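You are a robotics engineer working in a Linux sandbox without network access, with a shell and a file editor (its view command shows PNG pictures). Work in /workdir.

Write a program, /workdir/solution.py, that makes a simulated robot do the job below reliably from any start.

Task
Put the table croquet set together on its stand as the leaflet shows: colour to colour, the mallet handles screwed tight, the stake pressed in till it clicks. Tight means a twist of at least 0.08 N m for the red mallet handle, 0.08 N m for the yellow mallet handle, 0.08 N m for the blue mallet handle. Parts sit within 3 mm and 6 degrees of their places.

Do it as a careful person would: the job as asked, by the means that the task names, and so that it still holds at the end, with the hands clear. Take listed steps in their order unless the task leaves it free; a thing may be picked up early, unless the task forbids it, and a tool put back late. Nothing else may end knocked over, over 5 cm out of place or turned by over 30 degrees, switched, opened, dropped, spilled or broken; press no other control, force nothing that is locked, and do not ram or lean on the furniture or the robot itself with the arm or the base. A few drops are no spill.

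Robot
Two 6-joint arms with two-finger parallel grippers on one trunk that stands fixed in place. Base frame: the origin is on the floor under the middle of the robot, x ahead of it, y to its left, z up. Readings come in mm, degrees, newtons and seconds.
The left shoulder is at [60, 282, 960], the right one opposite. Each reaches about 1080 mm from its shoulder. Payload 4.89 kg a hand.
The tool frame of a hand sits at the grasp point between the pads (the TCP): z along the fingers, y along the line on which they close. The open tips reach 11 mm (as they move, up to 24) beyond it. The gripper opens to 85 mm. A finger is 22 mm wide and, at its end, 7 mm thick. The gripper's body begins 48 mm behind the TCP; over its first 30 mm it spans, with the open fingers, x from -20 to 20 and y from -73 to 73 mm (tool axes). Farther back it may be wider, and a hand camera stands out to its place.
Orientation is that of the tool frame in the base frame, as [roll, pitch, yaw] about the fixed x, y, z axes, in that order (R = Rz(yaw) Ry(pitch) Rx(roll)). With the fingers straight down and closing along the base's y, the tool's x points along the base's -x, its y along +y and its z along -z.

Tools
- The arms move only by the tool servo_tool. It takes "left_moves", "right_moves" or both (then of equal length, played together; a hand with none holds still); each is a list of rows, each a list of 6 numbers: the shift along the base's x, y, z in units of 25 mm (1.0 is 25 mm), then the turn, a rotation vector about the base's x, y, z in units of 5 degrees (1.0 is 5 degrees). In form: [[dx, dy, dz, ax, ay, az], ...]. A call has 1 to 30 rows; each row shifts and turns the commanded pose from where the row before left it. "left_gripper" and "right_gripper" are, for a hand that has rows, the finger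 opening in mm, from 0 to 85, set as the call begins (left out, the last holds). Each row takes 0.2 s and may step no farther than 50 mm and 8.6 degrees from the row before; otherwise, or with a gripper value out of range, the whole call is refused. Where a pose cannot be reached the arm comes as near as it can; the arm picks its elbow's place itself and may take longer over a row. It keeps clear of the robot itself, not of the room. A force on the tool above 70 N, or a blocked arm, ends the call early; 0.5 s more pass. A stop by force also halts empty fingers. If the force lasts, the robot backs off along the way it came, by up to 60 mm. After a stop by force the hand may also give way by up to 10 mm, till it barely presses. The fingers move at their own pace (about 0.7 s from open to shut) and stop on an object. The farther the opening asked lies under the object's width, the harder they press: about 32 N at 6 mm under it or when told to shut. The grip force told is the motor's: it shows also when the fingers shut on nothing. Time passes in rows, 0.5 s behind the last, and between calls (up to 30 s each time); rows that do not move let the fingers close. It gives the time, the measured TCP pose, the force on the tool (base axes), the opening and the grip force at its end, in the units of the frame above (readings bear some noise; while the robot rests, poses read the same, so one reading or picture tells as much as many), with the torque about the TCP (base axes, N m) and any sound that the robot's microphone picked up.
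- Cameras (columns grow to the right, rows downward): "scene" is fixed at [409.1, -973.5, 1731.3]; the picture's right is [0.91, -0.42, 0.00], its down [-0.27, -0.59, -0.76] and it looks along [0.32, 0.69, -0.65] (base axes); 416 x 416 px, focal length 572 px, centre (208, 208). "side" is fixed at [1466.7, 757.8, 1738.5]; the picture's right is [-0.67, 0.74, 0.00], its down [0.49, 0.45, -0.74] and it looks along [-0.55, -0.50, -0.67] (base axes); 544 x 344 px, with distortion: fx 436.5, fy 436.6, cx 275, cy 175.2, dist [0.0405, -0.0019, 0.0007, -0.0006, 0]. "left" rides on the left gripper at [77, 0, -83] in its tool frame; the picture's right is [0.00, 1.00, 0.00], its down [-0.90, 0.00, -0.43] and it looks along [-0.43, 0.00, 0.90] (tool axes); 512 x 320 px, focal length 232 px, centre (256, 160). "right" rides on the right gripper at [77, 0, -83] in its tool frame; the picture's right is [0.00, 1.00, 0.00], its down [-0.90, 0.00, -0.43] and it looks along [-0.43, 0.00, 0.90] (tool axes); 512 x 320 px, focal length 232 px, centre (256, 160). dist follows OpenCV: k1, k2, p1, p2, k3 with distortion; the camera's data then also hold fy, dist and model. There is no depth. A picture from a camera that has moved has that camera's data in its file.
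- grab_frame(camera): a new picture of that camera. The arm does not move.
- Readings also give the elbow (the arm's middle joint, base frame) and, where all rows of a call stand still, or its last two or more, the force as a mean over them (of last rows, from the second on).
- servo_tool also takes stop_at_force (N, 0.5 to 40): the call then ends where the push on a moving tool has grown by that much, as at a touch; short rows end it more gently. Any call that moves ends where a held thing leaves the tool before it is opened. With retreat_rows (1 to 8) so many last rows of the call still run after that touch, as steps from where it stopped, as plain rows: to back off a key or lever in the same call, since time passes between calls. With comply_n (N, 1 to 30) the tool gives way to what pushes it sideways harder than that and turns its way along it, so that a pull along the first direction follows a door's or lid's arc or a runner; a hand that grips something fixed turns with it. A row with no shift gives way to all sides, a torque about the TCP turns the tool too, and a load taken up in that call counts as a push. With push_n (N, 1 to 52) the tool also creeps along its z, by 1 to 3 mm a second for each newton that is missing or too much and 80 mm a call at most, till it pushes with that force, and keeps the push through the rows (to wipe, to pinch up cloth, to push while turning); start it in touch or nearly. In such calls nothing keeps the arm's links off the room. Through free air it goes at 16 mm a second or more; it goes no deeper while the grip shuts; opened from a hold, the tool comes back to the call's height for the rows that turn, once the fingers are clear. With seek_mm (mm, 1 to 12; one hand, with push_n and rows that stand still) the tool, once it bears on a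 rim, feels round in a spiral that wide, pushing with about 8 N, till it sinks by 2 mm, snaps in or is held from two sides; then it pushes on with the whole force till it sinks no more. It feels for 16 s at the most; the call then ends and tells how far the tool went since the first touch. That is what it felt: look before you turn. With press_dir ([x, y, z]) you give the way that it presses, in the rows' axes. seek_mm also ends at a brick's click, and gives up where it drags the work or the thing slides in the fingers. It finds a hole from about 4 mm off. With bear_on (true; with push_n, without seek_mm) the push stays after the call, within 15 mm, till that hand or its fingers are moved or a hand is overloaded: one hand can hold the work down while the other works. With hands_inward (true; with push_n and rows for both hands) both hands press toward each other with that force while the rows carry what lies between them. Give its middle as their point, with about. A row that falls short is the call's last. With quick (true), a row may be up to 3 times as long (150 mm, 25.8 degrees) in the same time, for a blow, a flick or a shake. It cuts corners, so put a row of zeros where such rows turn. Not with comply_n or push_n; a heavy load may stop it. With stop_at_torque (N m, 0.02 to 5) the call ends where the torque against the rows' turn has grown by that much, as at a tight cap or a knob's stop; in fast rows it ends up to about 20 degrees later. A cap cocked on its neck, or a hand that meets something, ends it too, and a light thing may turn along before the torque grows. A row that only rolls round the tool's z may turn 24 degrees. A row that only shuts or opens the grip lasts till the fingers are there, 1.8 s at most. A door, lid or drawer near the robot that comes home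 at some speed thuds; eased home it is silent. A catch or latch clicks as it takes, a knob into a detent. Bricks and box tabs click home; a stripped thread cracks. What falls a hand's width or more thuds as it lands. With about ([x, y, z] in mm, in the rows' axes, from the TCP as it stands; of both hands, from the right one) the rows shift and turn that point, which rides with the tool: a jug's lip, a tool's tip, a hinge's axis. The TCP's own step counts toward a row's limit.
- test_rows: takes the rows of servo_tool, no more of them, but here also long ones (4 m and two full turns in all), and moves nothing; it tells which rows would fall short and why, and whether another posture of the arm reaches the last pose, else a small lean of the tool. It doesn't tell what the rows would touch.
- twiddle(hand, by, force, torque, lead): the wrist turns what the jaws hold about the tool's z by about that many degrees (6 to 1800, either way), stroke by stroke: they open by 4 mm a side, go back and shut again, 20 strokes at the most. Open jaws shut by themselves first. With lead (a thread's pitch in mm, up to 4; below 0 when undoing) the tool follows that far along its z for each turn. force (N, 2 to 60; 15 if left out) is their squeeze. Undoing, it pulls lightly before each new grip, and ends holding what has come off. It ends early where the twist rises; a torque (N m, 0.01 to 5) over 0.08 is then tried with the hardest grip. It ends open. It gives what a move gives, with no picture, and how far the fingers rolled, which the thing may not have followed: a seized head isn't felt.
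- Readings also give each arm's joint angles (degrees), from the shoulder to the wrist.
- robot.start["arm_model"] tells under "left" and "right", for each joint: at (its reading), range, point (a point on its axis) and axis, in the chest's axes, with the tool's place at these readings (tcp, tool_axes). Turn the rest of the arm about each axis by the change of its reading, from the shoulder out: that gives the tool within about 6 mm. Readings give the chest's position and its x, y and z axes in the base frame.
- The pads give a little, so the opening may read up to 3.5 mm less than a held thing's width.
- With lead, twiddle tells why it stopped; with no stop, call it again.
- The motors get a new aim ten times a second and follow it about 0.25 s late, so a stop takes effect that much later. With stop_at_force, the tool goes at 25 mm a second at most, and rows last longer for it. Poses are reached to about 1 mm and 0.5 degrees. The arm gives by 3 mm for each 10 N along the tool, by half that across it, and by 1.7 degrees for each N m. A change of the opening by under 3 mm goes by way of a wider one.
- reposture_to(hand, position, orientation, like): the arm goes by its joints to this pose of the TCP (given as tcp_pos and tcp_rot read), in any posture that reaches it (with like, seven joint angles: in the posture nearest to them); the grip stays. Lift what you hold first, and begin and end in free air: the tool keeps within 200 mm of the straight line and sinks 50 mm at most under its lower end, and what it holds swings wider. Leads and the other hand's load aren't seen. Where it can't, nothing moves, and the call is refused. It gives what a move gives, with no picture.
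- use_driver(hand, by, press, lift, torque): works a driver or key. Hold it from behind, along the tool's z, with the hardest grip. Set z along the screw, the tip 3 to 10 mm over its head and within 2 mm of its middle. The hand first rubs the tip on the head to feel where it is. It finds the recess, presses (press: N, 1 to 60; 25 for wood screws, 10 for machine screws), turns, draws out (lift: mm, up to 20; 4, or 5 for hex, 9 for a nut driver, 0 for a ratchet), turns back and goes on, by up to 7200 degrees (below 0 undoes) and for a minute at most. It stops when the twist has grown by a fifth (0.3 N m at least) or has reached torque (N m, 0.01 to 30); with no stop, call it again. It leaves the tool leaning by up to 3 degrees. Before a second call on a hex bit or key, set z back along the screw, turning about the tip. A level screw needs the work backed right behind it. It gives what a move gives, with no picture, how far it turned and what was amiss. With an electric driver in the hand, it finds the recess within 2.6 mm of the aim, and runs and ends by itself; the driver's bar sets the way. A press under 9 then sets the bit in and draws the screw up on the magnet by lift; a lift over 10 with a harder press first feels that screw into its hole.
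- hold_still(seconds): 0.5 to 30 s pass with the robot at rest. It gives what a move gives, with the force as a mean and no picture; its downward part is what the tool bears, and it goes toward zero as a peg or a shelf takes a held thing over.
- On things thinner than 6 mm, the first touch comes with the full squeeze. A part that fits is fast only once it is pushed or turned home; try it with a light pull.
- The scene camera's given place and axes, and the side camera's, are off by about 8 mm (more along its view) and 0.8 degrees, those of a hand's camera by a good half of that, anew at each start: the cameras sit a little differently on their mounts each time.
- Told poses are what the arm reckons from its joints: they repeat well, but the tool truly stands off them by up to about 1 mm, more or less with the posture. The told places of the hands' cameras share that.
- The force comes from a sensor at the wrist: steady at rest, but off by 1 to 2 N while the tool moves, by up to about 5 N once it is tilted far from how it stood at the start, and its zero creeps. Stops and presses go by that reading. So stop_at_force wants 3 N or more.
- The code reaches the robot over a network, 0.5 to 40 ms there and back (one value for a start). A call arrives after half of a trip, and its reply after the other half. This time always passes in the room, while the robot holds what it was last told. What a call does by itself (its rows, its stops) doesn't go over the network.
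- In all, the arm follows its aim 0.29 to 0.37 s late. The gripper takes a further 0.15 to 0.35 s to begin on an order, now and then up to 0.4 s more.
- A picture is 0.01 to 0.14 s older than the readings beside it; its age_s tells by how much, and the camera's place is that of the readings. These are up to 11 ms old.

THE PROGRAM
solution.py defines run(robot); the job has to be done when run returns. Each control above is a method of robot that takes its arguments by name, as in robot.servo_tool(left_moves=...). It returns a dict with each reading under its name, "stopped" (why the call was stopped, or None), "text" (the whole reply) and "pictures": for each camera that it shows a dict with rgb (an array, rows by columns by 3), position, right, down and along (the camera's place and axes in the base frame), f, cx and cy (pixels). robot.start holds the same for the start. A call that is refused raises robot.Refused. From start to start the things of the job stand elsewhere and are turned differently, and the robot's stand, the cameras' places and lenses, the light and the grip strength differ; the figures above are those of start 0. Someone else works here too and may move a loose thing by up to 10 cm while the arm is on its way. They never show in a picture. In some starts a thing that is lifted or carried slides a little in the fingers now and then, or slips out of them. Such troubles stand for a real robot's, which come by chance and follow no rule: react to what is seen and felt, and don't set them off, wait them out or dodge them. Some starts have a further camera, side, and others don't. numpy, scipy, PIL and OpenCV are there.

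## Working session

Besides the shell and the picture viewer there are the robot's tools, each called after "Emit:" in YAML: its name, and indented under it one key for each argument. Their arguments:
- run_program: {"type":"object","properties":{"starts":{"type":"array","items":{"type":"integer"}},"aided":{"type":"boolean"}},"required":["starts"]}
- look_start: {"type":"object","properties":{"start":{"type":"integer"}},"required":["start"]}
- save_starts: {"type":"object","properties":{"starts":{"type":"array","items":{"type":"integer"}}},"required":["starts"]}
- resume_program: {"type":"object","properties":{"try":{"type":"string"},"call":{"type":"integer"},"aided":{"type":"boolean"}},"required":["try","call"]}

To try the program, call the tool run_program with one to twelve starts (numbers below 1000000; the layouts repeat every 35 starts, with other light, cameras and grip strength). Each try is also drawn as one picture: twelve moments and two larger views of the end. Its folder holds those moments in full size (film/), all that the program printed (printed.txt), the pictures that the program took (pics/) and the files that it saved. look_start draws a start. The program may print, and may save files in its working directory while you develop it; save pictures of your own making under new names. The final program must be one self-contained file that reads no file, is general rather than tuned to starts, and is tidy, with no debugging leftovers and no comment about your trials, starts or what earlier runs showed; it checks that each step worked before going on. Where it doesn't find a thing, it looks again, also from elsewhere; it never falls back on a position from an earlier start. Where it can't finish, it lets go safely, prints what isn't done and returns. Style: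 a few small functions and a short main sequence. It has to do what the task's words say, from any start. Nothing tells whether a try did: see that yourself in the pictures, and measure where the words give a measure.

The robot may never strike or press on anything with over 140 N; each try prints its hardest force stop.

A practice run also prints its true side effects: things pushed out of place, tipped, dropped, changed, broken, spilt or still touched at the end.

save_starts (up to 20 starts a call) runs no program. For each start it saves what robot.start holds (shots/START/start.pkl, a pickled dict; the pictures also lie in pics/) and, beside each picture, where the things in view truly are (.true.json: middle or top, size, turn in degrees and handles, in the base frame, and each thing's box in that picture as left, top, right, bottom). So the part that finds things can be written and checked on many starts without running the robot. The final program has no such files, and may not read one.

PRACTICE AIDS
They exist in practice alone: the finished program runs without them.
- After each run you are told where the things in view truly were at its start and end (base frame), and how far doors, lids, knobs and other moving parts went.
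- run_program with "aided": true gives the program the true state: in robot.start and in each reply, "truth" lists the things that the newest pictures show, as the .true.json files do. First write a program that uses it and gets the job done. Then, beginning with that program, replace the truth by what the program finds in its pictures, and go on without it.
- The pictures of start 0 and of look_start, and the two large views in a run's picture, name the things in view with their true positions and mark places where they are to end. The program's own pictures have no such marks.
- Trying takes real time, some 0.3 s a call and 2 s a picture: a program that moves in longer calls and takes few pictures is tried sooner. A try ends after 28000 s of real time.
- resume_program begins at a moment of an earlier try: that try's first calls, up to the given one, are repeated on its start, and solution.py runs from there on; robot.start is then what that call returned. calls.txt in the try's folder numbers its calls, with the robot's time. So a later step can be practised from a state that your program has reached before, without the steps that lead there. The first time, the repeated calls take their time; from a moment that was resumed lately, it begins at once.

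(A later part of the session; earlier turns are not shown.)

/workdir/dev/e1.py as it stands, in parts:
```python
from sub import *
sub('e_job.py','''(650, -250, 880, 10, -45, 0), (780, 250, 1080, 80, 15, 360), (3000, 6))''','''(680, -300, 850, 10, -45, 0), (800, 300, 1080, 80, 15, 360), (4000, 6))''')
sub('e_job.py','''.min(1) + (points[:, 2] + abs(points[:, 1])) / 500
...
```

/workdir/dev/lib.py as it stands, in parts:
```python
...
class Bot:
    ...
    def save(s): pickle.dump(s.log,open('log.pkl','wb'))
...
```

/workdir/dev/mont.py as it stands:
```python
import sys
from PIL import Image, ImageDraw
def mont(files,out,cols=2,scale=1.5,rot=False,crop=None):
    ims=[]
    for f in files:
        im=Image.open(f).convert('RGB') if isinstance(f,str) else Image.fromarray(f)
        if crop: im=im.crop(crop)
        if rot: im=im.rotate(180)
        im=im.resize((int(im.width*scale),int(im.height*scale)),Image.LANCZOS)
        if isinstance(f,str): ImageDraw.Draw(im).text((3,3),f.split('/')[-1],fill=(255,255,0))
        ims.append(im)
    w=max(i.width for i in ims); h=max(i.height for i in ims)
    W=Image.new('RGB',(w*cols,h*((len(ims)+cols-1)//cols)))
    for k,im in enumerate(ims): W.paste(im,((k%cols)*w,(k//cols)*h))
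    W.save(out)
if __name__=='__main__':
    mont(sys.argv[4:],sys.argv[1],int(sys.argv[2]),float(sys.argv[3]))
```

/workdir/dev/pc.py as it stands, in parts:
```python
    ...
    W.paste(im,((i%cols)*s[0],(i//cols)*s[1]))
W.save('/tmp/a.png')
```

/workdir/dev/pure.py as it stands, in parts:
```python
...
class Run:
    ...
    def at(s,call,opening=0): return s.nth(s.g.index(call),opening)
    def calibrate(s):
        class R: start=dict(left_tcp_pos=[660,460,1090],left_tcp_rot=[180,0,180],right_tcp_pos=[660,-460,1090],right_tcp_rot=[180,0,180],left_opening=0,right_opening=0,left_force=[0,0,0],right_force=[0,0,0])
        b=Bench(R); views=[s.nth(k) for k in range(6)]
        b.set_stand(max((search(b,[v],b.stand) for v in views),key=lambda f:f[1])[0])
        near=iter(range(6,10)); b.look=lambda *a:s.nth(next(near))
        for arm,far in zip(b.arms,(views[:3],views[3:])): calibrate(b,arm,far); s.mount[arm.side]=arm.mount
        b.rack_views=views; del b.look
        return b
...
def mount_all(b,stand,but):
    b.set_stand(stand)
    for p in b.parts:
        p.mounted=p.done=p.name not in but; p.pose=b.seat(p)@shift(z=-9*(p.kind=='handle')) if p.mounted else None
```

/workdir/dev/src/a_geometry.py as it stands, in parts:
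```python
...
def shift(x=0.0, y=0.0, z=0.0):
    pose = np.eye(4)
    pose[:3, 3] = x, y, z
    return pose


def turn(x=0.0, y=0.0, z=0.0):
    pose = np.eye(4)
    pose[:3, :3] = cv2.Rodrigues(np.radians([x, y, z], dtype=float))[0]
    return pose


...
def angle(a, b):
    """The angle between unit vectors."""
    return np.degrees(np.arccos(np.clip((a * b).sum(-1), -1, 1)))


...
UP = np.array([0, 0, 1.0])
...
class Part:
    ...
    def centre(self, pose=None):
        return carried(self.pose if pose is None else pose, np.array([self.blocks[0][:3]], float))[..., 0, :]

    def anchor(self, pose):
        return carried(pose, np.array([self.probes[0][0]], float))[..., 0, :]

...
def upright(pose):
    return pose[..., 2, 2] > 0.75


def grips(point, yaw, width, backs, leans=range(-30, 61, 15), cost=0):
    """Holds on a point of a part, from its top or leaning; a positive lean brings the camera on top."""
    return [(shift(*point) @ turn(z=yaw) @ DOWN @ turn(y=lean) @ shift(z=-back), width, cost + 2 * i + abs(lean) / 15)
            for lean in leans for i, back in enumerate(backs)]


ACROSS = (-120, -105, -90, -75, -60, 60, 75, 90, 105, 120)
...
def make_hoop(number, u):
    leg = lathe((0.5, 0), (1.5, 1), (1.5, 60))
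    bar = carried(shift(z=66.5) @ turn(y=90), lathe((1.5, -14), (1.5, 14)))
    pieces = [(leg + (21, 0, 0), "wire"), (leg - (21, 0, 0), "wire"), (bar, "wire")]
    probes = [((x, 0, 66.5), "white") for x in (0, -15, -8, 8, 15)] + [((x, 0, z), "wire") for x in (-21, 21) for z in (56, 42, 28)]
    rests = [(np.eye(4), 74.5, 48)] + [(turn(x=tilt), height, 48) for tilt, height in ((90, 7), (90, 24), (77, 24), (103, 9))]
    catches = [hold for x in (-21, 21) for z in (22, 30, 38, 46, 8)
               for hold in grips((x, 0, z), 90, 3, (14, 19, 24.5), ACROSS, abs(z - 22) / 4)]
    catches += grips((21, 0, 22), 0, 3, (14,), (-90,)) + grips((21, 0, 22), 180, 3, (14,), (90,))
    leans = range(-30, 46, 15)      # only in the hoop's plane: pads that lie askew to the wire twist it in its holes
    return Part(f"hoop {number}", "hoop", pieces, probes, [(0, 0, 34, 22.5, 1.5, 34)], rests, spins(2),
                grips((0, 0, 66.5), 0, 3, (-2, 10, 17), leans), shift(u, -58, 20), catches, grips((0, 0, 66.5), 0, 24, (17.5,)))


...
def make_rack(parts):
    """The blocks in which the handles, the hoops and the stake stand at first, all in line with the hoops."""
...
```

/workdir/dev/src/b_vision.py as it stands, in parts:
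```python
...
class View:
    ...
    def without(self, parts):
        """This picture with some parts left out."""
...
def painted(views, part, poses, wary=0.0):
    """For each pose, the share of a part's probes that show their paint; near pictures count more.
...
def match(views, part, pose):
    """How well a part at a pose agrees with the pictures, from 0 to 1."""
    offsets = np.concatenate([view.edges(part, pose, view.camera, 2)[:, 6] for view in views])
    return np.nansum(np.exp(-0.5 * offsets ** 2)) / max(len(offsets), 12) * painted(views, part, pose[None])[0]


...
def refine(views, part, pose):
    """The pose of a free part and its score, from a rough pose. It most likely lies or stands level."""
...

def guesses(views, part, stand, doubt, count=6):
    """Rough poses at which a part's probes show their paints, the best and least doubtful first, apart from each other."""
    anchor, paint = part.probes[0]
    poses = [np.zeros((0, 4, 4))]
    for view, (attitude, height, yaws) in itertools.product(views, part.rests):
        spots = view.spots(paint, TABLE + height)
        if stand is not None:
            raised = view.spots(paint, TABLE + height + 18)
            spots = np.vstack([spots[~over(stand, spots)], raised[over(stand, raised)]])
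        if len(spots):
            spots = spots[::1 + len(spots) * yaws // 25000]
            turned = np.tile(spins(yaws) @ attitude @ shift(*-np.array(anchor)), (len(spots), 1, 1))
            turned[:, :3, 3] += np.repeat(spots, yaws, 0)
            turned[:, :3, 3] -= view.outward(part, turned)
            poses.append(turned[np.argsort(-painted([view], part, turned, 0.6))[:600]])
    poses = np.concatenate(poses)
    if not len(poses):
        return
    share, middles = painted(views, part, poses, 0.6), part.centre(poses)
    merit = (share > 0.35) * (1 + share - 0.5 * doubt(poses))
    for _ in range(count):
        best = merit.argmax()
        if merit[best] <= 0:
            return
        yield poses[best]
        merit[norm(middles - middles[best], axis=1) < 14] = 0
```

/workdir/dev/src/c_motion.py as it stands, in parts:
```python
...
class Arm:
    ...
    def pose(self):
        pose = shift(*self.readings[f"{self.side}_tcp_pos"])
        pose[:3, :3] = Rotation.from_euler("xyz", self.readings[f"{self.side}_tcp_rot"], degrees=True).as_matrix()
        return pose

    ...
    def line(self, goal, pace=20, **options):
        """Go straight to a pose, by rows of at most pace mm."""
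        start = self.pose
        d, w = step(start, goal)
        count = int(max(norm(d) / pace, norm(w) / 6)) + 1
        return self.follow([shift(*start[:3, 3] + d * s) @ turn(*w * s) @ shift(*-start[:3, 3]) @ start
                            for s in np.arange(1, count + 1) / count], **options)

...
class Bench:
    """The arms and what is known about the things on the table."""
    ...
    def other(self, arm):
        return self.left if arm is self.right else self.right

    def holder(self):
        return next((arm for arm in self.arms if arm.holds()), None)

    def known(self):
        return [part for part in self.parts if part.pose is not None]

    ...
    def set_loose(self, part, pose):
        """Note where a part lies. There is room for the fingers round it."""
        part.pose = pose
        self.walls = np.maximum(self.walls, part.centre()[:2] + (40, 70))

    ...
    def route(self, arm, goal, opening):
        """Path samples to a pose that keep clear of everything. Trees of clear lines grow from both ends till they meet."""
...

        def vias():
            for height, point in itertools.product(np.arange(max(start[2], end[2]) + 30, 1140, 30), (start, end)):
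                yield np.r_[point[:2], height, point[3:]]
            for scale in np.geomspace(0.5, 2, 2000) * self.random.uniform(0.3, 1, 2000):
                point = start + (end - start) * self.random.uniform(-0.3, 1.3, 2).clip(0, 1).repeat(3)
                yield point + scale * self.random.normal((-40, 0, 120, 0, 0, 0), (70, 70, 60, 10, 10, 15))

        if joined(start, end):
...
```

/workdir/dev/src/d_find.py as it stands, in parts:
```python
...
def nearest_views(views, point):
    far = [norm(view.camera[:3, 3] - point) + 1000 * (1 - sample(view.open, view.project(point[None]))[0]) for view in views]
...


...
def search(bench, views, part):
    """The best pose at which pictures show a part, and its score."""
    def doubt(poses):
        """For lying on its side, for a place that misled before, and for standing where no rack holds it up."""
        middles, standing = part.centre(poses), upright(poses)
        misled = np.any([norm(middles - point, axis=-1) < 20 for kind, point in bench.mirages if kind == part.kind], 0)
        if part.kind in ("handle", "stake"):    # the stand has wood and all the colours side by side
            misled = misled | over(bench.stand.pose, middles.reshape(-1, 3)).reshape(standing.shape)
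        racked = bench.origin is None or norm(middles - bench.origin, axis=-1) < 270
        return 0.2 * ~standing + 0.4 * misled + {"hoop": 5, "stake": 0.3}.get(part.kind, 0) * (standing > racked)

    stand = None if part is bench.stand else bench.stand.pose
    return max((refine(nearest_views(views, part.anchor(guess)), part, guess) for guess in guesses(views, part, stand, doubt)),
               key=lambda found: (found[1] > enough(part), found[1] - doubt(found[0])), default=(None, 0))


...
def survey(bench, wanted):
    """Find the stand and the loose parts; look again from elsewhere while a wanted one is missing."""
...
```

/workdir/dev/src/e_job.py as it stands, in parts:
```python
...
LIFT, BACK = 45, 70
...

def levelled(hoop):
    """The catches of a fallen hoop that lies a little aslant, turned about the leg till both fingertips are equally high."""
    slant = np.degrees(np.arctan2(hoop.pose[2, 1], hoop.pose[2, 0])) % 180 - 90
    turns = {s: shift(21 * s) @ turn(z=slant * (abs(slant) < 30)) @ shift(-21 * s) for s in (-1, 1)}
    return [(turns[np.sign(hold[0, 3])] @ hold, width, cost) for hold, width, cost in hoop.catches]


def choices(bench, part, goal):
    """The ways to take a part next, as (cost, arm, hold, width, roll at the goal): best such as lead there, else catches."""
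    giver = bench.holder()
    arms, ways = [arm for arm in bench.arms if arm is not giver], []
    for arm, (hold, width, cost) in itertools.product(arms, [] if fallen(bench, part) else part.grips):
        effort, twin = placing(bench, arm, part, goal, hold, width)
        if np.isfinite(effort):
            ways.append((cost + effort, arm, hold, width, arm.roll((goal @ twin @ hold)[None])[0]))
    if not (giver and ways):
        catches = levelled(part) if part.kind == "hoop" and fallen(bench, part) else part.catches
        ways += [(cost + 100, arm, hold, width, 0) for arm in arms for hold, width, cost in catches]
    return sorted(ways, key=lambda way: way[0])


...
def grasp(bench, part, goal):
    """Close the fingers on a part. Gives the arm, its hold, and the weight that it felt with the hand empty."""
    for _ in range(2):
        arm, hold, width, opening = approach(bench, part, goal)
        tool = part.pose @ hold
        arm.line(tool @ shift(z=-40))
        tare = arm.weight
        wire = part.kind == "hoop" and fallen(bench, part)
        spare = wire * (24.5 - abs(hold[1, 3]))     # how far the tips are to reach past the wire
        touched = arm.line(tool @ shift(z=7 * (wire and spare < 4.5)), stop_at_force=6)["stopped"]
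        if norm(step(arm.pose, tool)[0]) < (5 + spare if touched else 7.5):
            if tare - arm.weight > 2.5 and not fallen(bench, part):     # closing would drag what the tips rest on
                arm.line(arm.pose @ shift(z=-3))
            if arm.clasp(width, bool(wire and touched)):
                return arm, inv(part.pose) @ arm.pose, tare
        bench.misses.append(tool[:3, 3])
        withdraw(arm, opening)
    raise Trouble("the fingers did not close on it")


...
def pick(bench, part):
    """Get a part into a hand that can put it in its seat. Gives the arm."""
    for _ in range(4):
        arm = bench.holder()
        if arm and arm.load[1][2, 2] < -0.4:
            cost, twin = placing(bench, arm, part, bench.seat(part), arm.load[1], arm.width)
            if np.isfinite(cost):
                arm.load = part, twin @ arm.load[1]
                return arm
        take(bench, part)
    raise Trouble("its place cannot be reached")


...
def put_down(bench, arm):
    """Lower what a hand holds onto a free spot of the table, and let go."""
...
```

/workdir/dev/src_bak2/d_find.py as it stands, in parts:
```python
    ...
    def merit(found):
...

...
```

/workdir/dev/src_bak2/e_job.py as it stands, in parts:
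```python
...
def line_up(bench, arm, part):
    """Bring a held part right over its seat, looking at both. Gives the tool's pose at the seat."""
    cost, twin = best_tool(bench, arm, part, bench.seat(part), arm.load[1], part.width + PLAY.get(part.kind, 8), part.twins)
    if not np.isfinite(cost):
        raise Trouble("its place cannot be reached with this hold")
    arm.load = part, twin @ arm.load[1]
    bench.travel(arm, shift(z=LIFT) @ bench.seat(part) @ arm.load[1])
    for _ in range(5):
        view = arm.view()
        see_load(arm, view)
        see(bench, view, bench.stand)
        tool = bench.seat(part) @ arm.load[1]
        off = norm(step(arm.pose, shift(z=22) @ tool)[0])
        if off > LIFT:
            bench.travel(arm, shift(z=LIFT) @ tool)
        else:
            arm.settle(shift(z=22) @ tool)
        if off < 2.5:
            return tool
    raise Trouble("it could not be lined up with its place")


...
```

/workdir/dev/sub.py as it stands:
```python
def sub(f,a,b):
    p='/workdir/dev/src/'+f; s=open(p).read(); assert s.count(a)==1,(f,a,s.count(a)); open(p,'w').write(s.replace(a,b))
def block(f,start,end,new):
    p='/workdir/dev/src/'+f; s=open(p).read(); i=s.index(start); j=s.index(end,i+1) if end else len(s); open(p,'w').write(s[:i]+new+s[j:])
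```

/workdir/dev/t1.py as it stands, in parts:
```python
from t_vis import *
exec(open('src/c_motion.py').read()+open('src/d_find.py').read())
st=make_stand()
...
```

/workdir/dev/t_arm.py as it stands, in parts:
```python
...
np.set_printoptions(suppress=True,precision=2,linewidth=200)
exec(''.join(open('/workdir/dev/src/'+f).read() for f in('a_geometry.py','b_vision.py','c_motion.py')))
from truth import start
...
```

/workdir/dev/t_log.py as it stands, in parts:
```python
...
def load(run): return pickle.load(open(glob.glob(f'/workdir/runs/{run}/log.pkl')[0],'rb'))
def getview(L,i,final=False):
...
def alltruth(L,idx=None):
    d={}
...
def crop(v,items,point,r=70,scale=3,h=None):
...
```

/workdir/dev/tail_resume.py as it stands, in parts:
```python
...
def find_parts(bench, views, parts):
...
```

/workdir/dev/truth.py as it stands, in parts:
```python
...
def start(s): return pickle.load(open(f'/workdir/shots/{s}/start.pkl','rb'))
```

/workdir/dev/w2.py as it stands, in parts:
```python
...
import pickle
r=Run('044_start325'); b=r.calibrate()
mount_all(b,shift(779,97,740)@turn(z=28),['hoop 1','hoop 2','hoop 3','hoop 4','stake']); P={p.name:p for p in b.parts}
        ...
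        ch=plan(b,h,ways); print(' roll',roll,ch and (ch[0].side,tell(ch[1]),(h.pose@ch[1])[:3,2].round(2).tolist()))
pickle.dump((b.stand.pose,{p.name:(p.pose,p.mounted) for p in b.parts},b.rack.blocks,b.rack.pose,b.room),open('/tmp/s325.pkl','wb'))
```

```bash
cd /workdir/runs; for f in 03[3-8]*/dev.log 043*/dev.log; do python3 - "$f" <<'E'
import sys,re
L=open(sys.argv[1]).read().split('\n')
for i,l in enumerate(L):
    if l.startswith('INJECT') and ('hoop' in l or 'stake' in l):
        loc=next((x for x in L[i:] if x.startswith(('locate','INJECT')) and x is not l),'')
        m=re.search(r'at (\[.*?\])',loc) if loc.startswith('locate') else None
        print(sys.argv[1][:12],re.sub(' +',' ',l[12:]),'->',re.sub(' +',' ',m[1]) if m else None)
E
done
```

```text
033_start236 hoop 1 [ 730.5 -141. 903.2] -> [ 721. -108. 762.]
033_start236 hoop 3 [ 708.3 -163.7 874.3] -> None
033_start236 stake [712.1 40.1 894.4] -> [880. 56. 748.]
033_start237 hoop 1 [875.3 -97. 904.7] -> [ 849. -137. 746.]
033_start237 hoop 3 [ 739.1 -221.8 902.7] -> None
033_start237 stake [ 871.9 -262.2 1067. ] -> [ 871. -169. 759.]
033_start238 hoop 1 [693.8 -70. 896.5] -> None
033_start238 hoop 3 [680.4 -80. 880.1] -> None
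033_start238 stake [ 787.2 -221.8 920.6] -> None
033_start239 hoop 1 [ 794.2 -148.5 876.6] -> [ 824. -133. 754.]
033_start239 hoop 3 [ 785.9 -162.1 963.5] -> None
033_start239 stake [ 839.4 -383. 985.3] -> None
034_start236 hoop 2 [ 661.8 -169.9 909.8] -> [730. -85. 743.]
034_start236 hoop 4 [634.8 106.6 901.9] -> None
034_start236 stake [ 844.3 -328.7 1005.9] -> None
034_start237 hoop 2 [806.9 -82.5 942.3] -> [ 741. -107. 743.]
034_start237 hoop 4 [849.4 19.5 919.6] -> [ 821. -124. 743.]
034_start237 stake [ 871.3 -261.9 1067.8] -> None
034_start241 hoop 2 [ 723.8 -187.3 907. ] -> [ 719. -167. 751.]
034_start241 hoop 4 [ 732.8 -341. 852.3] -> [ 695. -340. 764.]
034_start241 stake [ 713. -105.1 1034.7] -> [669. -5. 767.]
034_start242 hoop 2 [ 838.9 -119.8 919.2] -> [ 678. -240. 746.]
034_start242 hoop 4 [ 724.4 -401.3 849.4] -> [ 761. -368. 750.]
034_start242 stake [ 895.6 -105.2 1024.8] -> [949. -7. 746.]
043_start400 hoop 2 [ 713.4 -107.5 1085.9] -> [625. 222. 746.]
043_start400 hoop 4 [ 716.2 -322. 846.1] -> [ 716. -303. 750.]
043_start400 stake [ 747.9 -65. 1024.5] -> [729. 52. 771.]
043_start402 hoop 2 [656.9 61. 869.7] -> None
043_start402 hoop 4 [648.9 -92.9 845.8] -> None
043_start402 stake [ 716.1 -80.3 1025.2] -> None
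043_start404 hoop 2 [ 676.1 -232.8 891.8] -> [ 622. -228. 749.]
043_start404 hoop 4 [ 715. -260.1 867.3] -> [ 678. -240. 751.]
043_start404 stake [ 858.2 -383.8 913.2] -> None
043_start406 hoop 2 [822.5 -9.9 914. ] -> [794. -10. 762.]
043_start406 hoop 4 [ 796.8 -285.3 1007.8] -> None
043_start406 stake [ 871.4 -236.5 918.4] -> [794. -10. 762.]
043_start408 hoop 2 [668.2 -8.2 869.8] -> [662. -9. 777.]
043_start408 hoop 4 [811.4 -45.4 868. ] -> [872. 50. 752.]
043_start408 stake [ 808.3 -278.5 904.8] -> [ 782. -197. 755.]
043_start410 hoop 2 [ 788.1 -60. 1072.2] -> [ 928. -111. 742.]
043_start410 hoop 4 [ 655.2 -228.5 1079.5] -> [ 928. -110. 742.]
043_start410 stake [ 862.5 -378.7 971. ] -> None
043_start412 hoop 2 [803.2 -49.1 847.2] -> None
043_start412 hoop 4 [ 704.8 -255.6 958.2] -> None
043_start412 stake [ 845.2 -253.9 915.6] -> [ 837. -140. 747.]
043_start414 hoop 2 [ 658.5 -229.6 892.2] -> None
043_start414 hoop 4 [ 690.1 -257.7 953. ] -> [ 648. -281. 758.]
043_start414 stake [832.1 20.5 964.2] -> [797. 0. 767.]
043_start416 hoop 2 [ 738.4 -233.2 840.4] -> [ 595. -250. 746.]
043_start416 hoop 4 [610.4 -49.3 846.6] -> None
043_start416 stake [ 790. -264.2 1085.2] -> [ 737. -125. 747.]
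043_start418 hoop 2 [ 677.8 -335.2 840.1] -> [ 656. -372. 757.]
043_start418 hoop 4 [ 752.3 -446.1 913.7] -> [ 823. -607. 743.]
043_start418 stake [ 846. -400.5 905.3] -> [ 829. -306. 756.]
043_start419 hoop 2 [ 673.6 -166.4 861.3] -> [ 635. -164. 749.]
043_start419 hoop 4 [824.2 -47.4 846. ] -> None
043_start419 stake [719.7 -48. 881.2] -> None
043_start421 hoop 2 [803.5 -5.1 846.2] -> None
043_start421 hoop 4 [819.1 64.1 917.6] -> None
043_start421 stake [ 853.5 -309.2 904.1] -> [ 783. -239. 755.]
```

```bash
cd /workdir/dev; nproc; cat > w3.py <<'E'
from t_log import *
import os,multiprocessing as mp
def cases():
    out=[]
    for run in sorted(glob.glob('/workdir/runs/038*/log.pkl')+glob.glob('/workdir/runs/043*/log.pkl')+glob.glob('/workdir/runs/035*/log.pkl')):
        V=pickle.load(open(run,'rb'))['views']; first=next(v['poses'] for v in V if v['poses']['stake'] is not None)
        for a,c in zip(V,V[1:]):
            if c['load'] and not a['load'] and a['side']==c['side'] and a['poses'][c['load'][0]] is not None and upright(a['poses'][c['load'][0]]):
                out.append(dict(run=run.split('/')[3],side=c['side'],name=c['load'][0],hold=c['load'][1],poses=c['poses'],start=shift(z=LIFT)@a['tool']@shift(z=BACK),end=c['tool'],opening=c['opening'],first=first))
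    return out
def setp(arm,pose,opening=0):
    arm.readings[arm.side+'_tcp_pos']=pose[:3,3]; arm.readings[arm.side+'_tcp_rot']=Rotation.from_matrix(pose[:3,:3]).as_euler('xyz',degrees=True); arm.readings[arm.side+'_opening']=opening
def one(c):
    class R: start={}
    b=Bench(R); b.stand.pose=c['poses']['stand']
    for p in b.parts: p.pose=c['first'][p.name]
    b.rack=make_rack(b.known())
    for p in b.parts:
        p.pose=c['poses'][p.name]
        if p.pose is not None and p.kind in('head','ball','handle'): b.set_loose(p,c['first'][p.name] if c['first'][p.name] is not None else p.pose); p.pose=c['poses'][p.name]
    arm=b.left if c['side']=='left' else b.right; setp(b.other(arm),b.other(arm).home); setp(arm,c['start'],c['opening'])
    arm.load=next(p for p in b.parts if p.name==c['name']),c['hold']; t=time.process_time()
    try: path=b.route(arm,c['end'],c['opening'])
    except Trouble: return 999,0,time.process_time()-t,0
    return path[:,2].max()-max(c['start'][2,3],c['end'][2,3]),len(path),time.process_time()-t,path[:,0].min()
if __name__=='__main__':
    if not os.path.exists('/tmp/carry.pkl'): pickle.dump(cases(),open('/tmp/carry.pkl','wb'))
    C=pickle.load(open('/tmp/carry.pkl','rb'))
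    with mp.Pool() as P: R=np.array(P.map(one,C,1))
    for k in ('head','ball','handle','hoop','stake'):
        r=R[[k in c['name'] for c in C]]; print(k,len(r),'rise pct 50/75/90/100',np.percentile(r[:,0],[50,75,90,100]),'>100:',(r[:,0]>100).mean().round(2),'len',r[:,1].mean().round(),r[:,1].max(),'cpu',r[:,2].mean().round(1),r[:,2].max().round(1))
E
export OMP_NUM_THREADS=1 OPENBLAS_NUM_THREADS=1; time python3 w3.py
```

```text
2
head 110 rise pct 50/75/90/100 [ 0.  0. 30. 30.] >100: 0.0 len 33.0 58.0 cpu 0.0 0.1
ball 107 rise pct 50/75/90/100 [30. 30. 30. 30.] >100: 0.0 len 29.0 56.0 cpu 0.0 0.1
handle 105 rise pct 50/75/90/100 [  0.   13.8  62.3 120. ] >100: 0.03 len 30.0 64.0 cpu 0.1 0.8
hoop 118 rise pct 50/75/90/100 [  0.   60.  117.8 270. ] >100: 0.11 len 37.0 91.0 cpu 0.6 9.1
stake 23 rise pct 50/75/90/100 [ 60.   60.  164.7 180. ] >100: 0.17 len 43.0 74.0 cpu 0.3 2.3
real	1m34.120s
user	2m59.812s
sys	0m1.678s
```

```bash
cd /workdir/dev; python3 - <<'E'
from sub import *
sub('c_motion.py','''        def vias():
            for height, point in itertools.product(np.arange(max(start[2], end[2]) + 30, 1140, 30), (start, end)):
                yield np.r_[point[:2], height, point[3:]]
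            for scale in np.geomspace(0.5, 2, 2000) * self.random.uniform(0.3, 1, 2000):
                point = start + (end - start) * self.random.uniform(-0.3, 1.3, 2).clip(0, 1).repeat(3)
                yield point + scale * self.random.normal((-40, 0, 120, 0, 0, 0), (70, 70, 60, 10, 10, 15))
''','''        def scatter(count):
            for scale in np.geomspace(0.5, 2, count) * self.random.uniform(0.3, 1, count):
                point = start + (end - start) * self.random.uniform(-0.3, 1.3, 2).clip(0, 1).repeat(3)
                yield point + scale * self.random.normal((-40, 0, 120, 0, 0, 0), (70, 70, 60, 10, 10, 15))

        def vias():
            for height in np.arange(max(start[2], end[2]) + 30, 1140, 30):
                yield from (np.r_[point[:2], height, point[3:]] for point in (start, end))
                if arm.load:    # a load goes round things rather than over them
                    yield from (np.r_[via[:2], min(via[2], height), via[3:]] for via in scatter(60))
            yield from scatter(2000)
''')
E
export OMP_NUM_THREADS=1 OPENBLAS_NUM_THREADS=1; time python3 w3.py
```

```text
head 110 rise pct 50/75/90/100 [ 0.  0. 30. 30.] >100: 0.0 len 33.0 58.0 cpu 0.0 0.1
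ball 107 rise pct 50/75/90/100 [30. 30. 30. 30.] >100: 0.0 len 29.0 56.0 cpu 0.0 0.1
handle 105 rise pct 50/75/90/100 [ 0. 30. 30. 30.] >100: 0.0 len 31.0 63.0 cpu 0.1 0.5
hoop 118 rise pct 50/75/90/100 [  0.   30.  117.4 240. ] >100: 0.12 len 36.0 91.0 cpu 0.8 6.5
stake 23 rise pct 50/75/90/100 [30.  30.  60.  73.6] >100: 0.0 len 42.0 53.0 cpu 0.6 4.5
real	1m46.691s
user	3m29.163s
sys	0m0.212s
```

```bash
cd /workdir/dev; cat > w4.py <<'E'
from w3 import *
C=[c for c in pickle.load(open('/tmp/carry.pkl','rb')) if 'hoop' in c['name']]
with mp.Pool() as P: R=np.array(P.map(one,C,1))
yaw=lambda p:round(np.degrees(np.arctan2(p[1,0],p[0,0])))
for c,r in zip(C,R):
    if r[0]>65: print(c['run'],c['name'],c['side'],'stand',c['poses']['stand'][:2,3].round(),yaw(c['poses']['stand']),'from',c['start'][:3,3].round(),yaw(c['start']),'to',c['end'][:3,3].round(),yaw(c['end']),'lean',angle(c['end'][:3,2],-UP).round(),r.round())
E
export OMP_NUM_THREADS=1 OPENBLAS_NUM_THREADS=1; time python3 w4.py
```

```text
035_start229 hoop 4 right stand [784.  12.] 90 from [ 677. -336.  874.] 91 to [852. 109. 886.] -90 lean 30.0 [ 71.  83.   1. 679.]
035_start236 hoop 2 right stand [714. -16.] -178 from [ 729. -292.  869.] -91 to [759.  52. 881.] -178 lean 0.0 [140.  49.   5. 648.]
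035_start236 hoop 3 right stand [714. -16.] -178 from [ 654. -291.  869.] -91 to [665.  50. 882.] -178 lean 0.0 [240.  73.   3. 654.]
038_start252 hoop 1 right stand [746.  29.] 150 from [ 751. -185.  857.] 90 to [871.  36. 869.] 150 lean 15.0 [116.  44.   2. 756.]
038_start252 hoop 2 left stand [746.  29.] 150 from [ 677. -184.  857.] 90 to [820.  64. 869.] 150 lean 1.0 [240.  59.   5. 680.]
038_start252 hoop 3 right stand [747.  29.] 150 from [ 752. -295.  858.] 90 to [740. 112. 870.] 150 lean 0.0 [240.  78.   7. 660.]
038_start252 hoop 4 right stand [745.  29.] 150 from [ 678. -296.  856.] 90 to [688. 140. 869.] 150 lean 0.0 [240.  68.   5. 666.]
038_start256 hoop 1 right stand [764. -27.] 163 from [ 728. -237.  857.] 90 to [884.   8. 870.] 164 lean 15.0 [115.  45.   5. 737.]
038_start256 hoop 2 right stand [764. -27.] 163 from [ 803. -235.  858.] 90 to [829.  24. 870.] 163 lean 1.0 [120.  49.   4. 812.]
038_start256 hoop 3 right stand [764. -27.] 163 from [ 728. -345.  857.] 90 to [740.  52. 870.] 163 lean 0.0 [210.  64.   5. 714.]
038_start256 hoop 4 right stand [764. -27.] 163 from [ 803. -346.  858.] 90 to [683.  69. 870.] 163 lean 0.0 [180.  64.   6. 677.]
043_start400 hoop 1 right stand [712. -22.] -178 from [ 752. -233.  857.] 90 to [814.  51. 869.] -178 lean 0.0 [120.  45.   3. 746.]
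043_start400 hoop 3 right stand [712. -22.] -178 from [ 678. -343.  857.] 90 to [662.  44. 869.] -178 lean 1.0 [210.  79.   4. 646.]
043_start410 hoop 1 right stand [725. -58.] -177 from [ 751. -232.  858.] 90 to [826.  17. 871.] -177 lean 0.0 [150.  63.   3. 756.]
043_start410 hoop 3 right stand [727. -58.] -176 from [ 749. -344.  858.] 90 to [675.   8. 869.] -177 lean 0.0 [180.  53.   5. 663.]
real	0m58.840s
user	1m54.557s
sys	0m0.158s
```

```bash
cd /workdir/dev; python3 - <<'E'
from sub import *
block('e_job.py','def levelled(hoop):','def choices(','''def nips(hoop):
    """Holds on a fallen hoop: rather on a leg than on the bar, and best with both fingertips equally high."""
    wires = [(shift(x, 0, z), abs(z - 22) / 4) for x in (-21, 21) for z in (22, 30, 38, 46, 8)]
    holds = []
    for wire, cost in wires + [(shift(z=66.5) @ turn(y=90), 25)]:
        slant = np.degrees(np.arctan2(*(hoop.pose @ wire)[2, 1::-1])) % 180 - 90
        for roll, askew in [(np.clip(slant, -30, 30), 0)] + [(0, 12)] * int(abs(slant) > 5):
            holds += [(wire @ turn(z=roll) @ hold, width, cost + askew + extra + 20 * abs(hold[2, 2]))
                      for hold, width, extra in grips((0, 0, 0), 90, 3, (14, 19, 24.5), ACROSS)]
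    return holds


''')
sub('e_job.py','catches = levelled(part) if','catches = nips(part) if')
sub('e_job.py','''        arm = bench.holder()
        if arm and arm.load[1][2, 2] < -0.4:
''','''        arm = bench.holder()
        if arm and part.kind == "hoop" and abs(arm.load[1][2, 1]) > 0.5:    # nipped by the bar, which the other hand would need
            put_down(bench, arm)
            survey(bench, [part])
        elif arm and arm.load[1][2, 2] < -0.4:
''')
sub('e_job.py','''    for _ in range(4):
        arm = bench.holder()
''','''    for _ in range(5):
        arm = bench.holder()
''')
sub('e_job.py','''        touched = arm.line(tool @ shift(z=7''','''        bench.misses += [tool[:3, 3]] * wire        # should a nip not hold, the next is tried elsewhere
        touched = arm.line(tool @ shift(z=7''')
E
cat sub.py; grep -n "def nips" -A16 src/e_job.py; cat > w5.py <<'E'
from pure import *
r=Run('044_start325'); b=r.calibrate()
mount_all(b,shift(779,97,740)@turn(z=28),['hoop 1','hoop 2','hoop 3','hoop 4','stake']); P={p.name:p for p in b.parts}
st,poses,*_=pickle.load(open('/tmp/s325.pkl','rb')); true=poses['hoop 3'][0]
g=r.g; i=g.index(237); vs=[r.at(c) for c in g[i-5:i+1]]
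b.origin=np.array([917,-206,849.]); miss=find_parts(b,vs,[p for p in b.parts if not p.mounted]); h=P['hoop 4']
vs=[v.without(b.known()) for v in vs]
print([round(match([v],h,true),2) for v in vs], [round(painted([v],h,true[None],0.6)[0],2) for v in vs], painted(vs,h,true[None],0.6), refine(nearest_views(vs,h.anchor(true)),h,true)[1])
for rests in (h.rests, h.rests+[(turn(x=90)@turn(z=s*25),13,48) for s in (-1,1)]):
    h.rests=rests; t=time.time()
    for gs in guesses(vs,h,b.stand.pose,lambda p:5*upright(p)):
        p,s=refine(nearest_views(vs,h.anchor(gs)),h,gs); print(h.centre(gs).round(),h.centre(p).round(),round(s,2))
    print(time.time()-t)
Image.fromarray(np.hstack([crop(v,[(h,true)],h.centre(true),60,3) for v in (vs[0],vs[3],vs[4],vs[5])])).save('/tmp/a.png')
E
time python3 w5.py
```

```text
def sub(f,a,b):
    p='/workdir/dev/src/'+f; s=open(p).read(); assert s.count(a)==1,(f,a,s.count(a)); open(p,'w').write(s.replace(a,b))
def block(f,start,end,new):
    p='/workdir/dev/src/'+f; s=open(p).read(); i=s.index(start); j=s.index(end,i+1) if end else len(s); open(p,'w').write(s[:i]+new+s[j:])
51:def nips(hoop):
52-    """Holds on a fallen hoop: rather on a leg than on the bar, and best with both fingertips equally high."""
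53-    wires = [(shift(x, 0, z), abs(z - 22) / 4) for x in (-21, 21) for z in (22, 30, 38, 46, 8)]
54-    holds = []
55-    for wire, cost in wires + [(shift(z=66.5) @ turn(y=90), 25)]:
56-        slant = np.degrees(np.arctan2(*(hoop.pose @ wire)[2, 1::-1])) % 180 - 90
57-        for roll, askew in [(np.clip(slant, -30, 30), 0)] + [(0, 12)] * int(abs(slant) > 5):
58-            holds += [(wire @ turn(z=roll) @ hold, width, cost + askew + extra + 20 * abs(hold[2, 2]))
59-                      for hold, width, extra in grips((0, 0, 0), 90, 3, (14, 19, 24.5), ACROSS)]
60-    return holds
61-
62-
63-def choices(bench, part, goal):
64-    """The ways to take a part next, as (cost, arm, hold, width, roll at the goal): best such as lead there, else catches."""
65-    giver = bench.holder()
66-    arms, ways = [arm for arm in bench.arms if arm is not giver], []
67-    for arm, (hold, width, cost) in itertools.product(arms, [] if fallen(bench, part) else part.grips):
[0.74, 0.59, 0.19, 0.95, 0.91, 0.73] [0.85, 0.43, 0.24, 1.0, 1.0, 0.76] [0.9] 0.8488901261129935
[547. 653. 757.] [546. 652. 757.] 0.25
[545. 663. 747.] [544. 664. 747.] 0.23
[547. 638. 757.] [546. 641. 757.] 0.19
[1082.  542.  757.] [1081.  543.  757.] 0.26
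[759.  -7. 756.] [760.  -6. 751.] 0.28
[1094.  553.  747.] [1088.  551.  747.] 0.2
1.5845084190368652
[547. 653. 757.] [546. 652. 757.] 0.25
[545. 663. 747.] [544. 664. 747.] 0.23
[750. -23. 753.] [751. -22. 752.] 0.82
[547. 638. 757.] [546. 641. 757.] 0.19
[1082.  542.  757.] [1081.  543.  757.] 0.26
[759.  -7. 756.] [760.  -6. 751.] 0.28
2.4285271167755127
real	0m22.736s
user	0m22.507s
sys	0m0.609s
```

View /tmp/a.png

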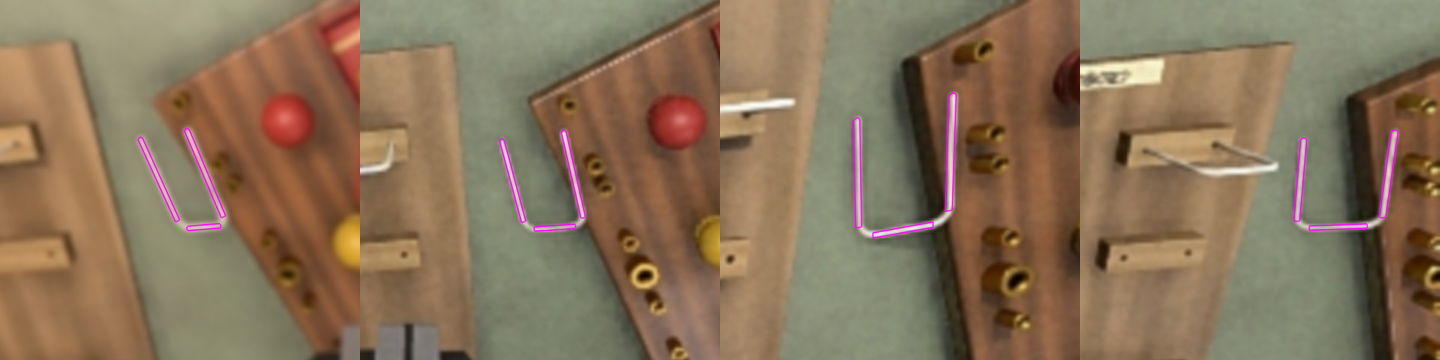

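```bash
cd /workdir/dev; python3 - <<'E'
from sub import *
block('e_job.py','def nips(hoop):','def choices(','''def nips(hoop):
    """Holds on a fallen hoop: rather on a leg than on the bar, and best square to the wire, both fingertips equally high."""
    holds = [(hold, width, cost + 15) for hold, width, cost in hoop.catches]
    legs = [(shift(x, 0, z), abs(z - 22) / 4) for x in (-21, 21) for z in (22, 30, 38, 46, 8)]
    for wire, cost in legs + [(shift(z=66.5) @ turn(y=90), 25)]:
        slant = np.degrees(np.arctan2(*(hoop.pose @ wire)[2, 1::-1])) % 180 - 90
        holds += [(wire @ turn(z=np.clip(slant, -30, 30)) @ hold, width, cost + extra + 20 * abs(hold[2, 2]))
                  for hold, width, extra in grips((0, 0, 0), 90, 3, (14, 19, 24.5), ACROSS)]
    return holds


''')
E
grep -n "INJECT\|FAILED\|=====" ../runs/043_start421/dev.log | sed -n '12,50p' | cut -c1-90 | tr '\n' ';'; echo; grep -n "INJECT\|FAILED\|=====" ../runs/043_start412/dev.log | sed -n '12,44p' | cut -c1-90| tr '\n' ';'
```

```text
301:===== install hoop 2 real 637;323:INJECT drop hoop 2 [803.5  -5.1 846.2];328:FAILED it slipped out of the fingers;329:===== recover hoop 2 real 671;330:===== survey  real 671;359:===== install hoop 2 real 712;364:===== install hoop 3 real 724;393:===== install hoop 4 real 769;406:INJECT drop hoop 4 [819.1  64.1 917.6];411:FAILED it slipped out of the fingers;412:===== recover hoop 4 real 808;413:===== survey  real 808;491:FAILED it was not found;492:FAILED it was not found;493:===== install hoop 4 real 942;494:===== survey  real 942;580:FAILED it slipped out of the fingers;581:===== recover hoop 4 real 1095;582:===== survey  real 1095;653:FAILED it was not found;654:FAILED it was not found;655:===== install hoop 1 real 1202;667:===== install hoop 3 real 1227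;672:===== install stake real 1230;684:INJECT drop stake [ 853.5 -309.2  904.1];689:FAILED it slipped out of the fingers;690:===== recover stake real 1260;691:===== survey  real 1260;718:===== install stake real 1295;
288:===== install red ball real 643;289:===== survey  real 643;358:===== install yellow ball real 781;380:===== install blue ball real 827;402:===== install red mallet handle real 861;428:===== install yellow mallet handle real 911;454:===== install blue mallet handle real 959;480:===== install hoop 1 real 1020;516:===== install hoop 2 real 1082;538:INJECT drop hoop 2 [803.2 -49.1 847.2];543:FAILED it slipped out of the fingers;544:===== recover hoop 2 real 1118;545:===== survey  real 1118;574:===== install hoop 2 real 1160;593:===== install hoop 3 real 1197;619:===== install hoop 4 real 1246;632:INJECT drop hoop 4 [ 704.8 -255.6  958.2];637:FAILED it slipped out of the fingers;638:===== recover hoop 4 real 1278;639:===== survey  real 1278;666:===== install hoop 4 real 1325;673:FAILED the hoop is not where it was;674:===== recover hoop 4 real 1336;675:===== survey  real 1336;702:===== install hoop 1 real 1370;707:FAILED it does not sit in its place;708:===== recover hoop 1 real 1380;709:===== survey  real 1380;738:===== install hoop 1 real 1419;743:===== install hoop 4 real 1429;751:FAILED the hoop is not where it was;752:===== recover hoop 4 real 1442;753:===== survey  real 1442;
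```

```bash
cd /workdir/dev; cat > w6.py <<'E'
from t_log import *
import re
from PIL import Image
def surveys(run):
    L=open(f'/workdir/runs/{run}/dev.log').read().split('\n'); out=[]
    for i,l in enumerate(L):
        if l.startswith('===== survey') and any(x.startswith('INJECT') and 'hoop' in x for x in L[max(0,i-9):i]):
            out.append([int(m[1]) for x in L[i:i+40] if (m:=re.search(r'pic (\d+)',x))][:6])
    return out
def state(L,idx):
    class R: start={}
    b=Bench(R); P=L['views'][idx[-1]+1]['poses']; b.stand.pose=P['stand']; before=L['views'][idx[0]]['poses']
    for p in b.parts:
        q=before[p.name]; p.mounted=q is not None and norm((inv(before['stand']@p.seat)@q)[:3,3])<13 and upright(q)
        p.pose=q if p.mounted else None
    first=next(v['poses'] for v in L['views'] if v['poses']['red mallet handle'] is not None); b.origin=first['red mallet handle'][:3,3]+101*UP
    return b
if __name__=='__main__':
  for run in sys.argv[1:]:
    L=load(run)
    for idx in surveys(run):
        b=state(L,idx); vs=[getview(L,i) for i in idx]; t=time.process_time()
        miss=find_parts(b,vs,[p for p in b.parts if not p.mounted])
        T=[t for t in alltruth(L,idx) if t['name']=='wire hoop']
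        un=[(t['centre'],t['tilt']) for t in T if not any(p.kind=='hoop' and norm(p.centre()-t['centre'])<12 for p in b.known())]
        ph=[p.centre().round() for p in b.known() if p.kind=='hoop' and not any(norm(p.centre()-t['centre'])<12 for t in T)]
        print(run,idx[0],'missing',[p.name for p in miss],'unfound',un,'phantom',ph,f'{time.process_time()-t:.0f}s',flush=True)
E
export OMP_NUM_THREADS=1 OPENBLAS_NUM_THREADS=1; R1="043_start400 043_start402 043_start404 043_start406 043_start408 043_start410"; R2="043_start412 043_start414 043_start416 043_start418 043_start419 043_start421"; (python3 w6.py $R1 > /tmp/o1 & python3 w6.py $R2 > /tmp/o2; wait); cat /tmp/o1 /tmp/o2
```

```text
043_start400 58 missing [] unfound [] phantom [] 8s
043_start400 102 missing [] unfound [] phantom [] 3s
043_start402 76 missing [] unfound [([598.0, 40.0, 742.0], 90)] phantom [array([586.,  29., 743.])] 7s
043_start402 101 missing [] unfound [] phantom [] 1s
043_start404 42 missing [] unfound [] phantom [] 7s
043_start404 61 missing [] unfound [] phantom [] 3s
043_start406 50 missing [] unfound [] phantom [] 5s
043_start406 96 missing [] unfound [([1010.0, -695.0, 2.0], 90)] phantom [array([542., 601., 757.])] 5s
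043_start408 52 missing [] unfound [] phantom [] 5s
043_start408 69 missing [] unfound [] phantom [] 3s
043_start410 49 missing [] unfound [] phantom [] 6s
043_start410 107 missing [] unfound [] phantom [] 5s
043_start412 74 missing [] unfound [] phantom [] 6s
043_start412 87 missing [] unfound [([714.0, 9.0, 781.0], 90)] phantom [array([1041.,  430.,  754.])] 3s
043_start414 63 missing [] unfound [] phantom [] 6s
043_start414 76 missing [] unfound [] phantom [] 3s
043_start416 63 missing [] unfound [] phantom [] 6s
043_start416 81 missing [] unfound [] phantom [] 1s
043_start418 51 missing [] unfound [([656.0, -371.0, 757.0], 91)] phantom [array([ 664., -389.,  782.])] 7s
043_start418 77 missing [] unfound [] phantom [] 3s
043_start419 50 missing [] unfound [] phantom [] 6s
043_start419 69 missing [] unfound [] phantom [] 1s
043_start421 44 missing [] unfound [] phantom [] 5s
043_start421 56 missing ['hoop 4'] unfound [([815.0, 29.0, 782.0], 90)] phantom [] 2s
```

```bash
cd /workdir/dev; python3 - <<'E'
from sub import *
sub('a_geometry.py','''((90, 7), (90, 24), (77, 24), (103, 9))]
''','''((90, 7), (90, 24), (77, 24), (103, 9))]
    rests += [(turn(x=90) @ turn(z=roll), 14, 48) for roll in (-25, 25)]
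''')
sub('d_find.py','''    return max((refine(nearest_views(views, part.anchor(guess)), part, guess) for guess in guesses(views, part, stand, doubt)),
''','''    rough = itertools.islice(guesses(views, part, stand, doubt), 14 if part.kind == "hoop" else 6)
    return max((refine(nearest_views(views, part.anchor(guess)), part, guess) for guess in rough),
''')
sub('b_vision.py','def guesses(views, part, stand, doubt, count=6):','def guesses(views, part, stand, doubt):')
sub('b_vision.py','''    for _ in range(count):
        best = merit.argmax()
        if merit[best] <= 0:
            return
        yield poses[best]
''','''    while merit[best := merit.argmax()] > 0:
        yield poses[best]
''')
E
export OMP_NUM_THREADS=1 OPENBLAS_NUM_THREADS=1; R1="043_start400 043_start402 043_start404 043_start406 043_start408 043_start410"; R2="043_start412 043_start414 043_start416 043_start418 043_start419 043_start421"; (python3 w6.py $R1 > /tmp/o1 & python3 w6.py $R2 > /tmp/o2; wait); cat /tmp/o1 /tmp/o2 | grep -v "unfound \[\] phantom \[\]"; cat > w7.py <<'E'
from w6 import *
rows=[]
for run,i,c in (('043_start412',87,(714,9,781)),('043_start421',56,(815,29,782)),('043_start418',51,(656,-371,757))):
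    L=load(run); rows.append(np.hstack([crop(getview(L,k),[],c,60,3) for k in ((i,i+1,i+3,i+4) if c[1]>-200 else (i+3,i+4,i+5,i+5))]))
Image.fromarray(np.vstack(rows)).save('/tmp/a.png')
E
python3 w7.py
```

```text
043_start402 76 missing [] unfound [([598.0, 40.0, 742.0], 90)] phantom [array([586.,  29., 743.])] 9s
043_start406 96 missing [] unfound [([1010.0, -695.0, 2.0], 90)] phantom [array([541., 605., 747.])] 6s
043_start412 87 missing [] unfound [([714.0, 9.0, 781.0], 90)] phantom [array([1041.,  430.,  754.])] 4s
043_start418 51 missing [] unfound [([656.0, -371.0, 757.0], 91)] phantom [array([ 665., -384.,  782.])] 11s
043_start421 56 missing ['hoop 4'] unfound [([815.0, 29.0, 782.0], 90)] phantom [] 4s
```

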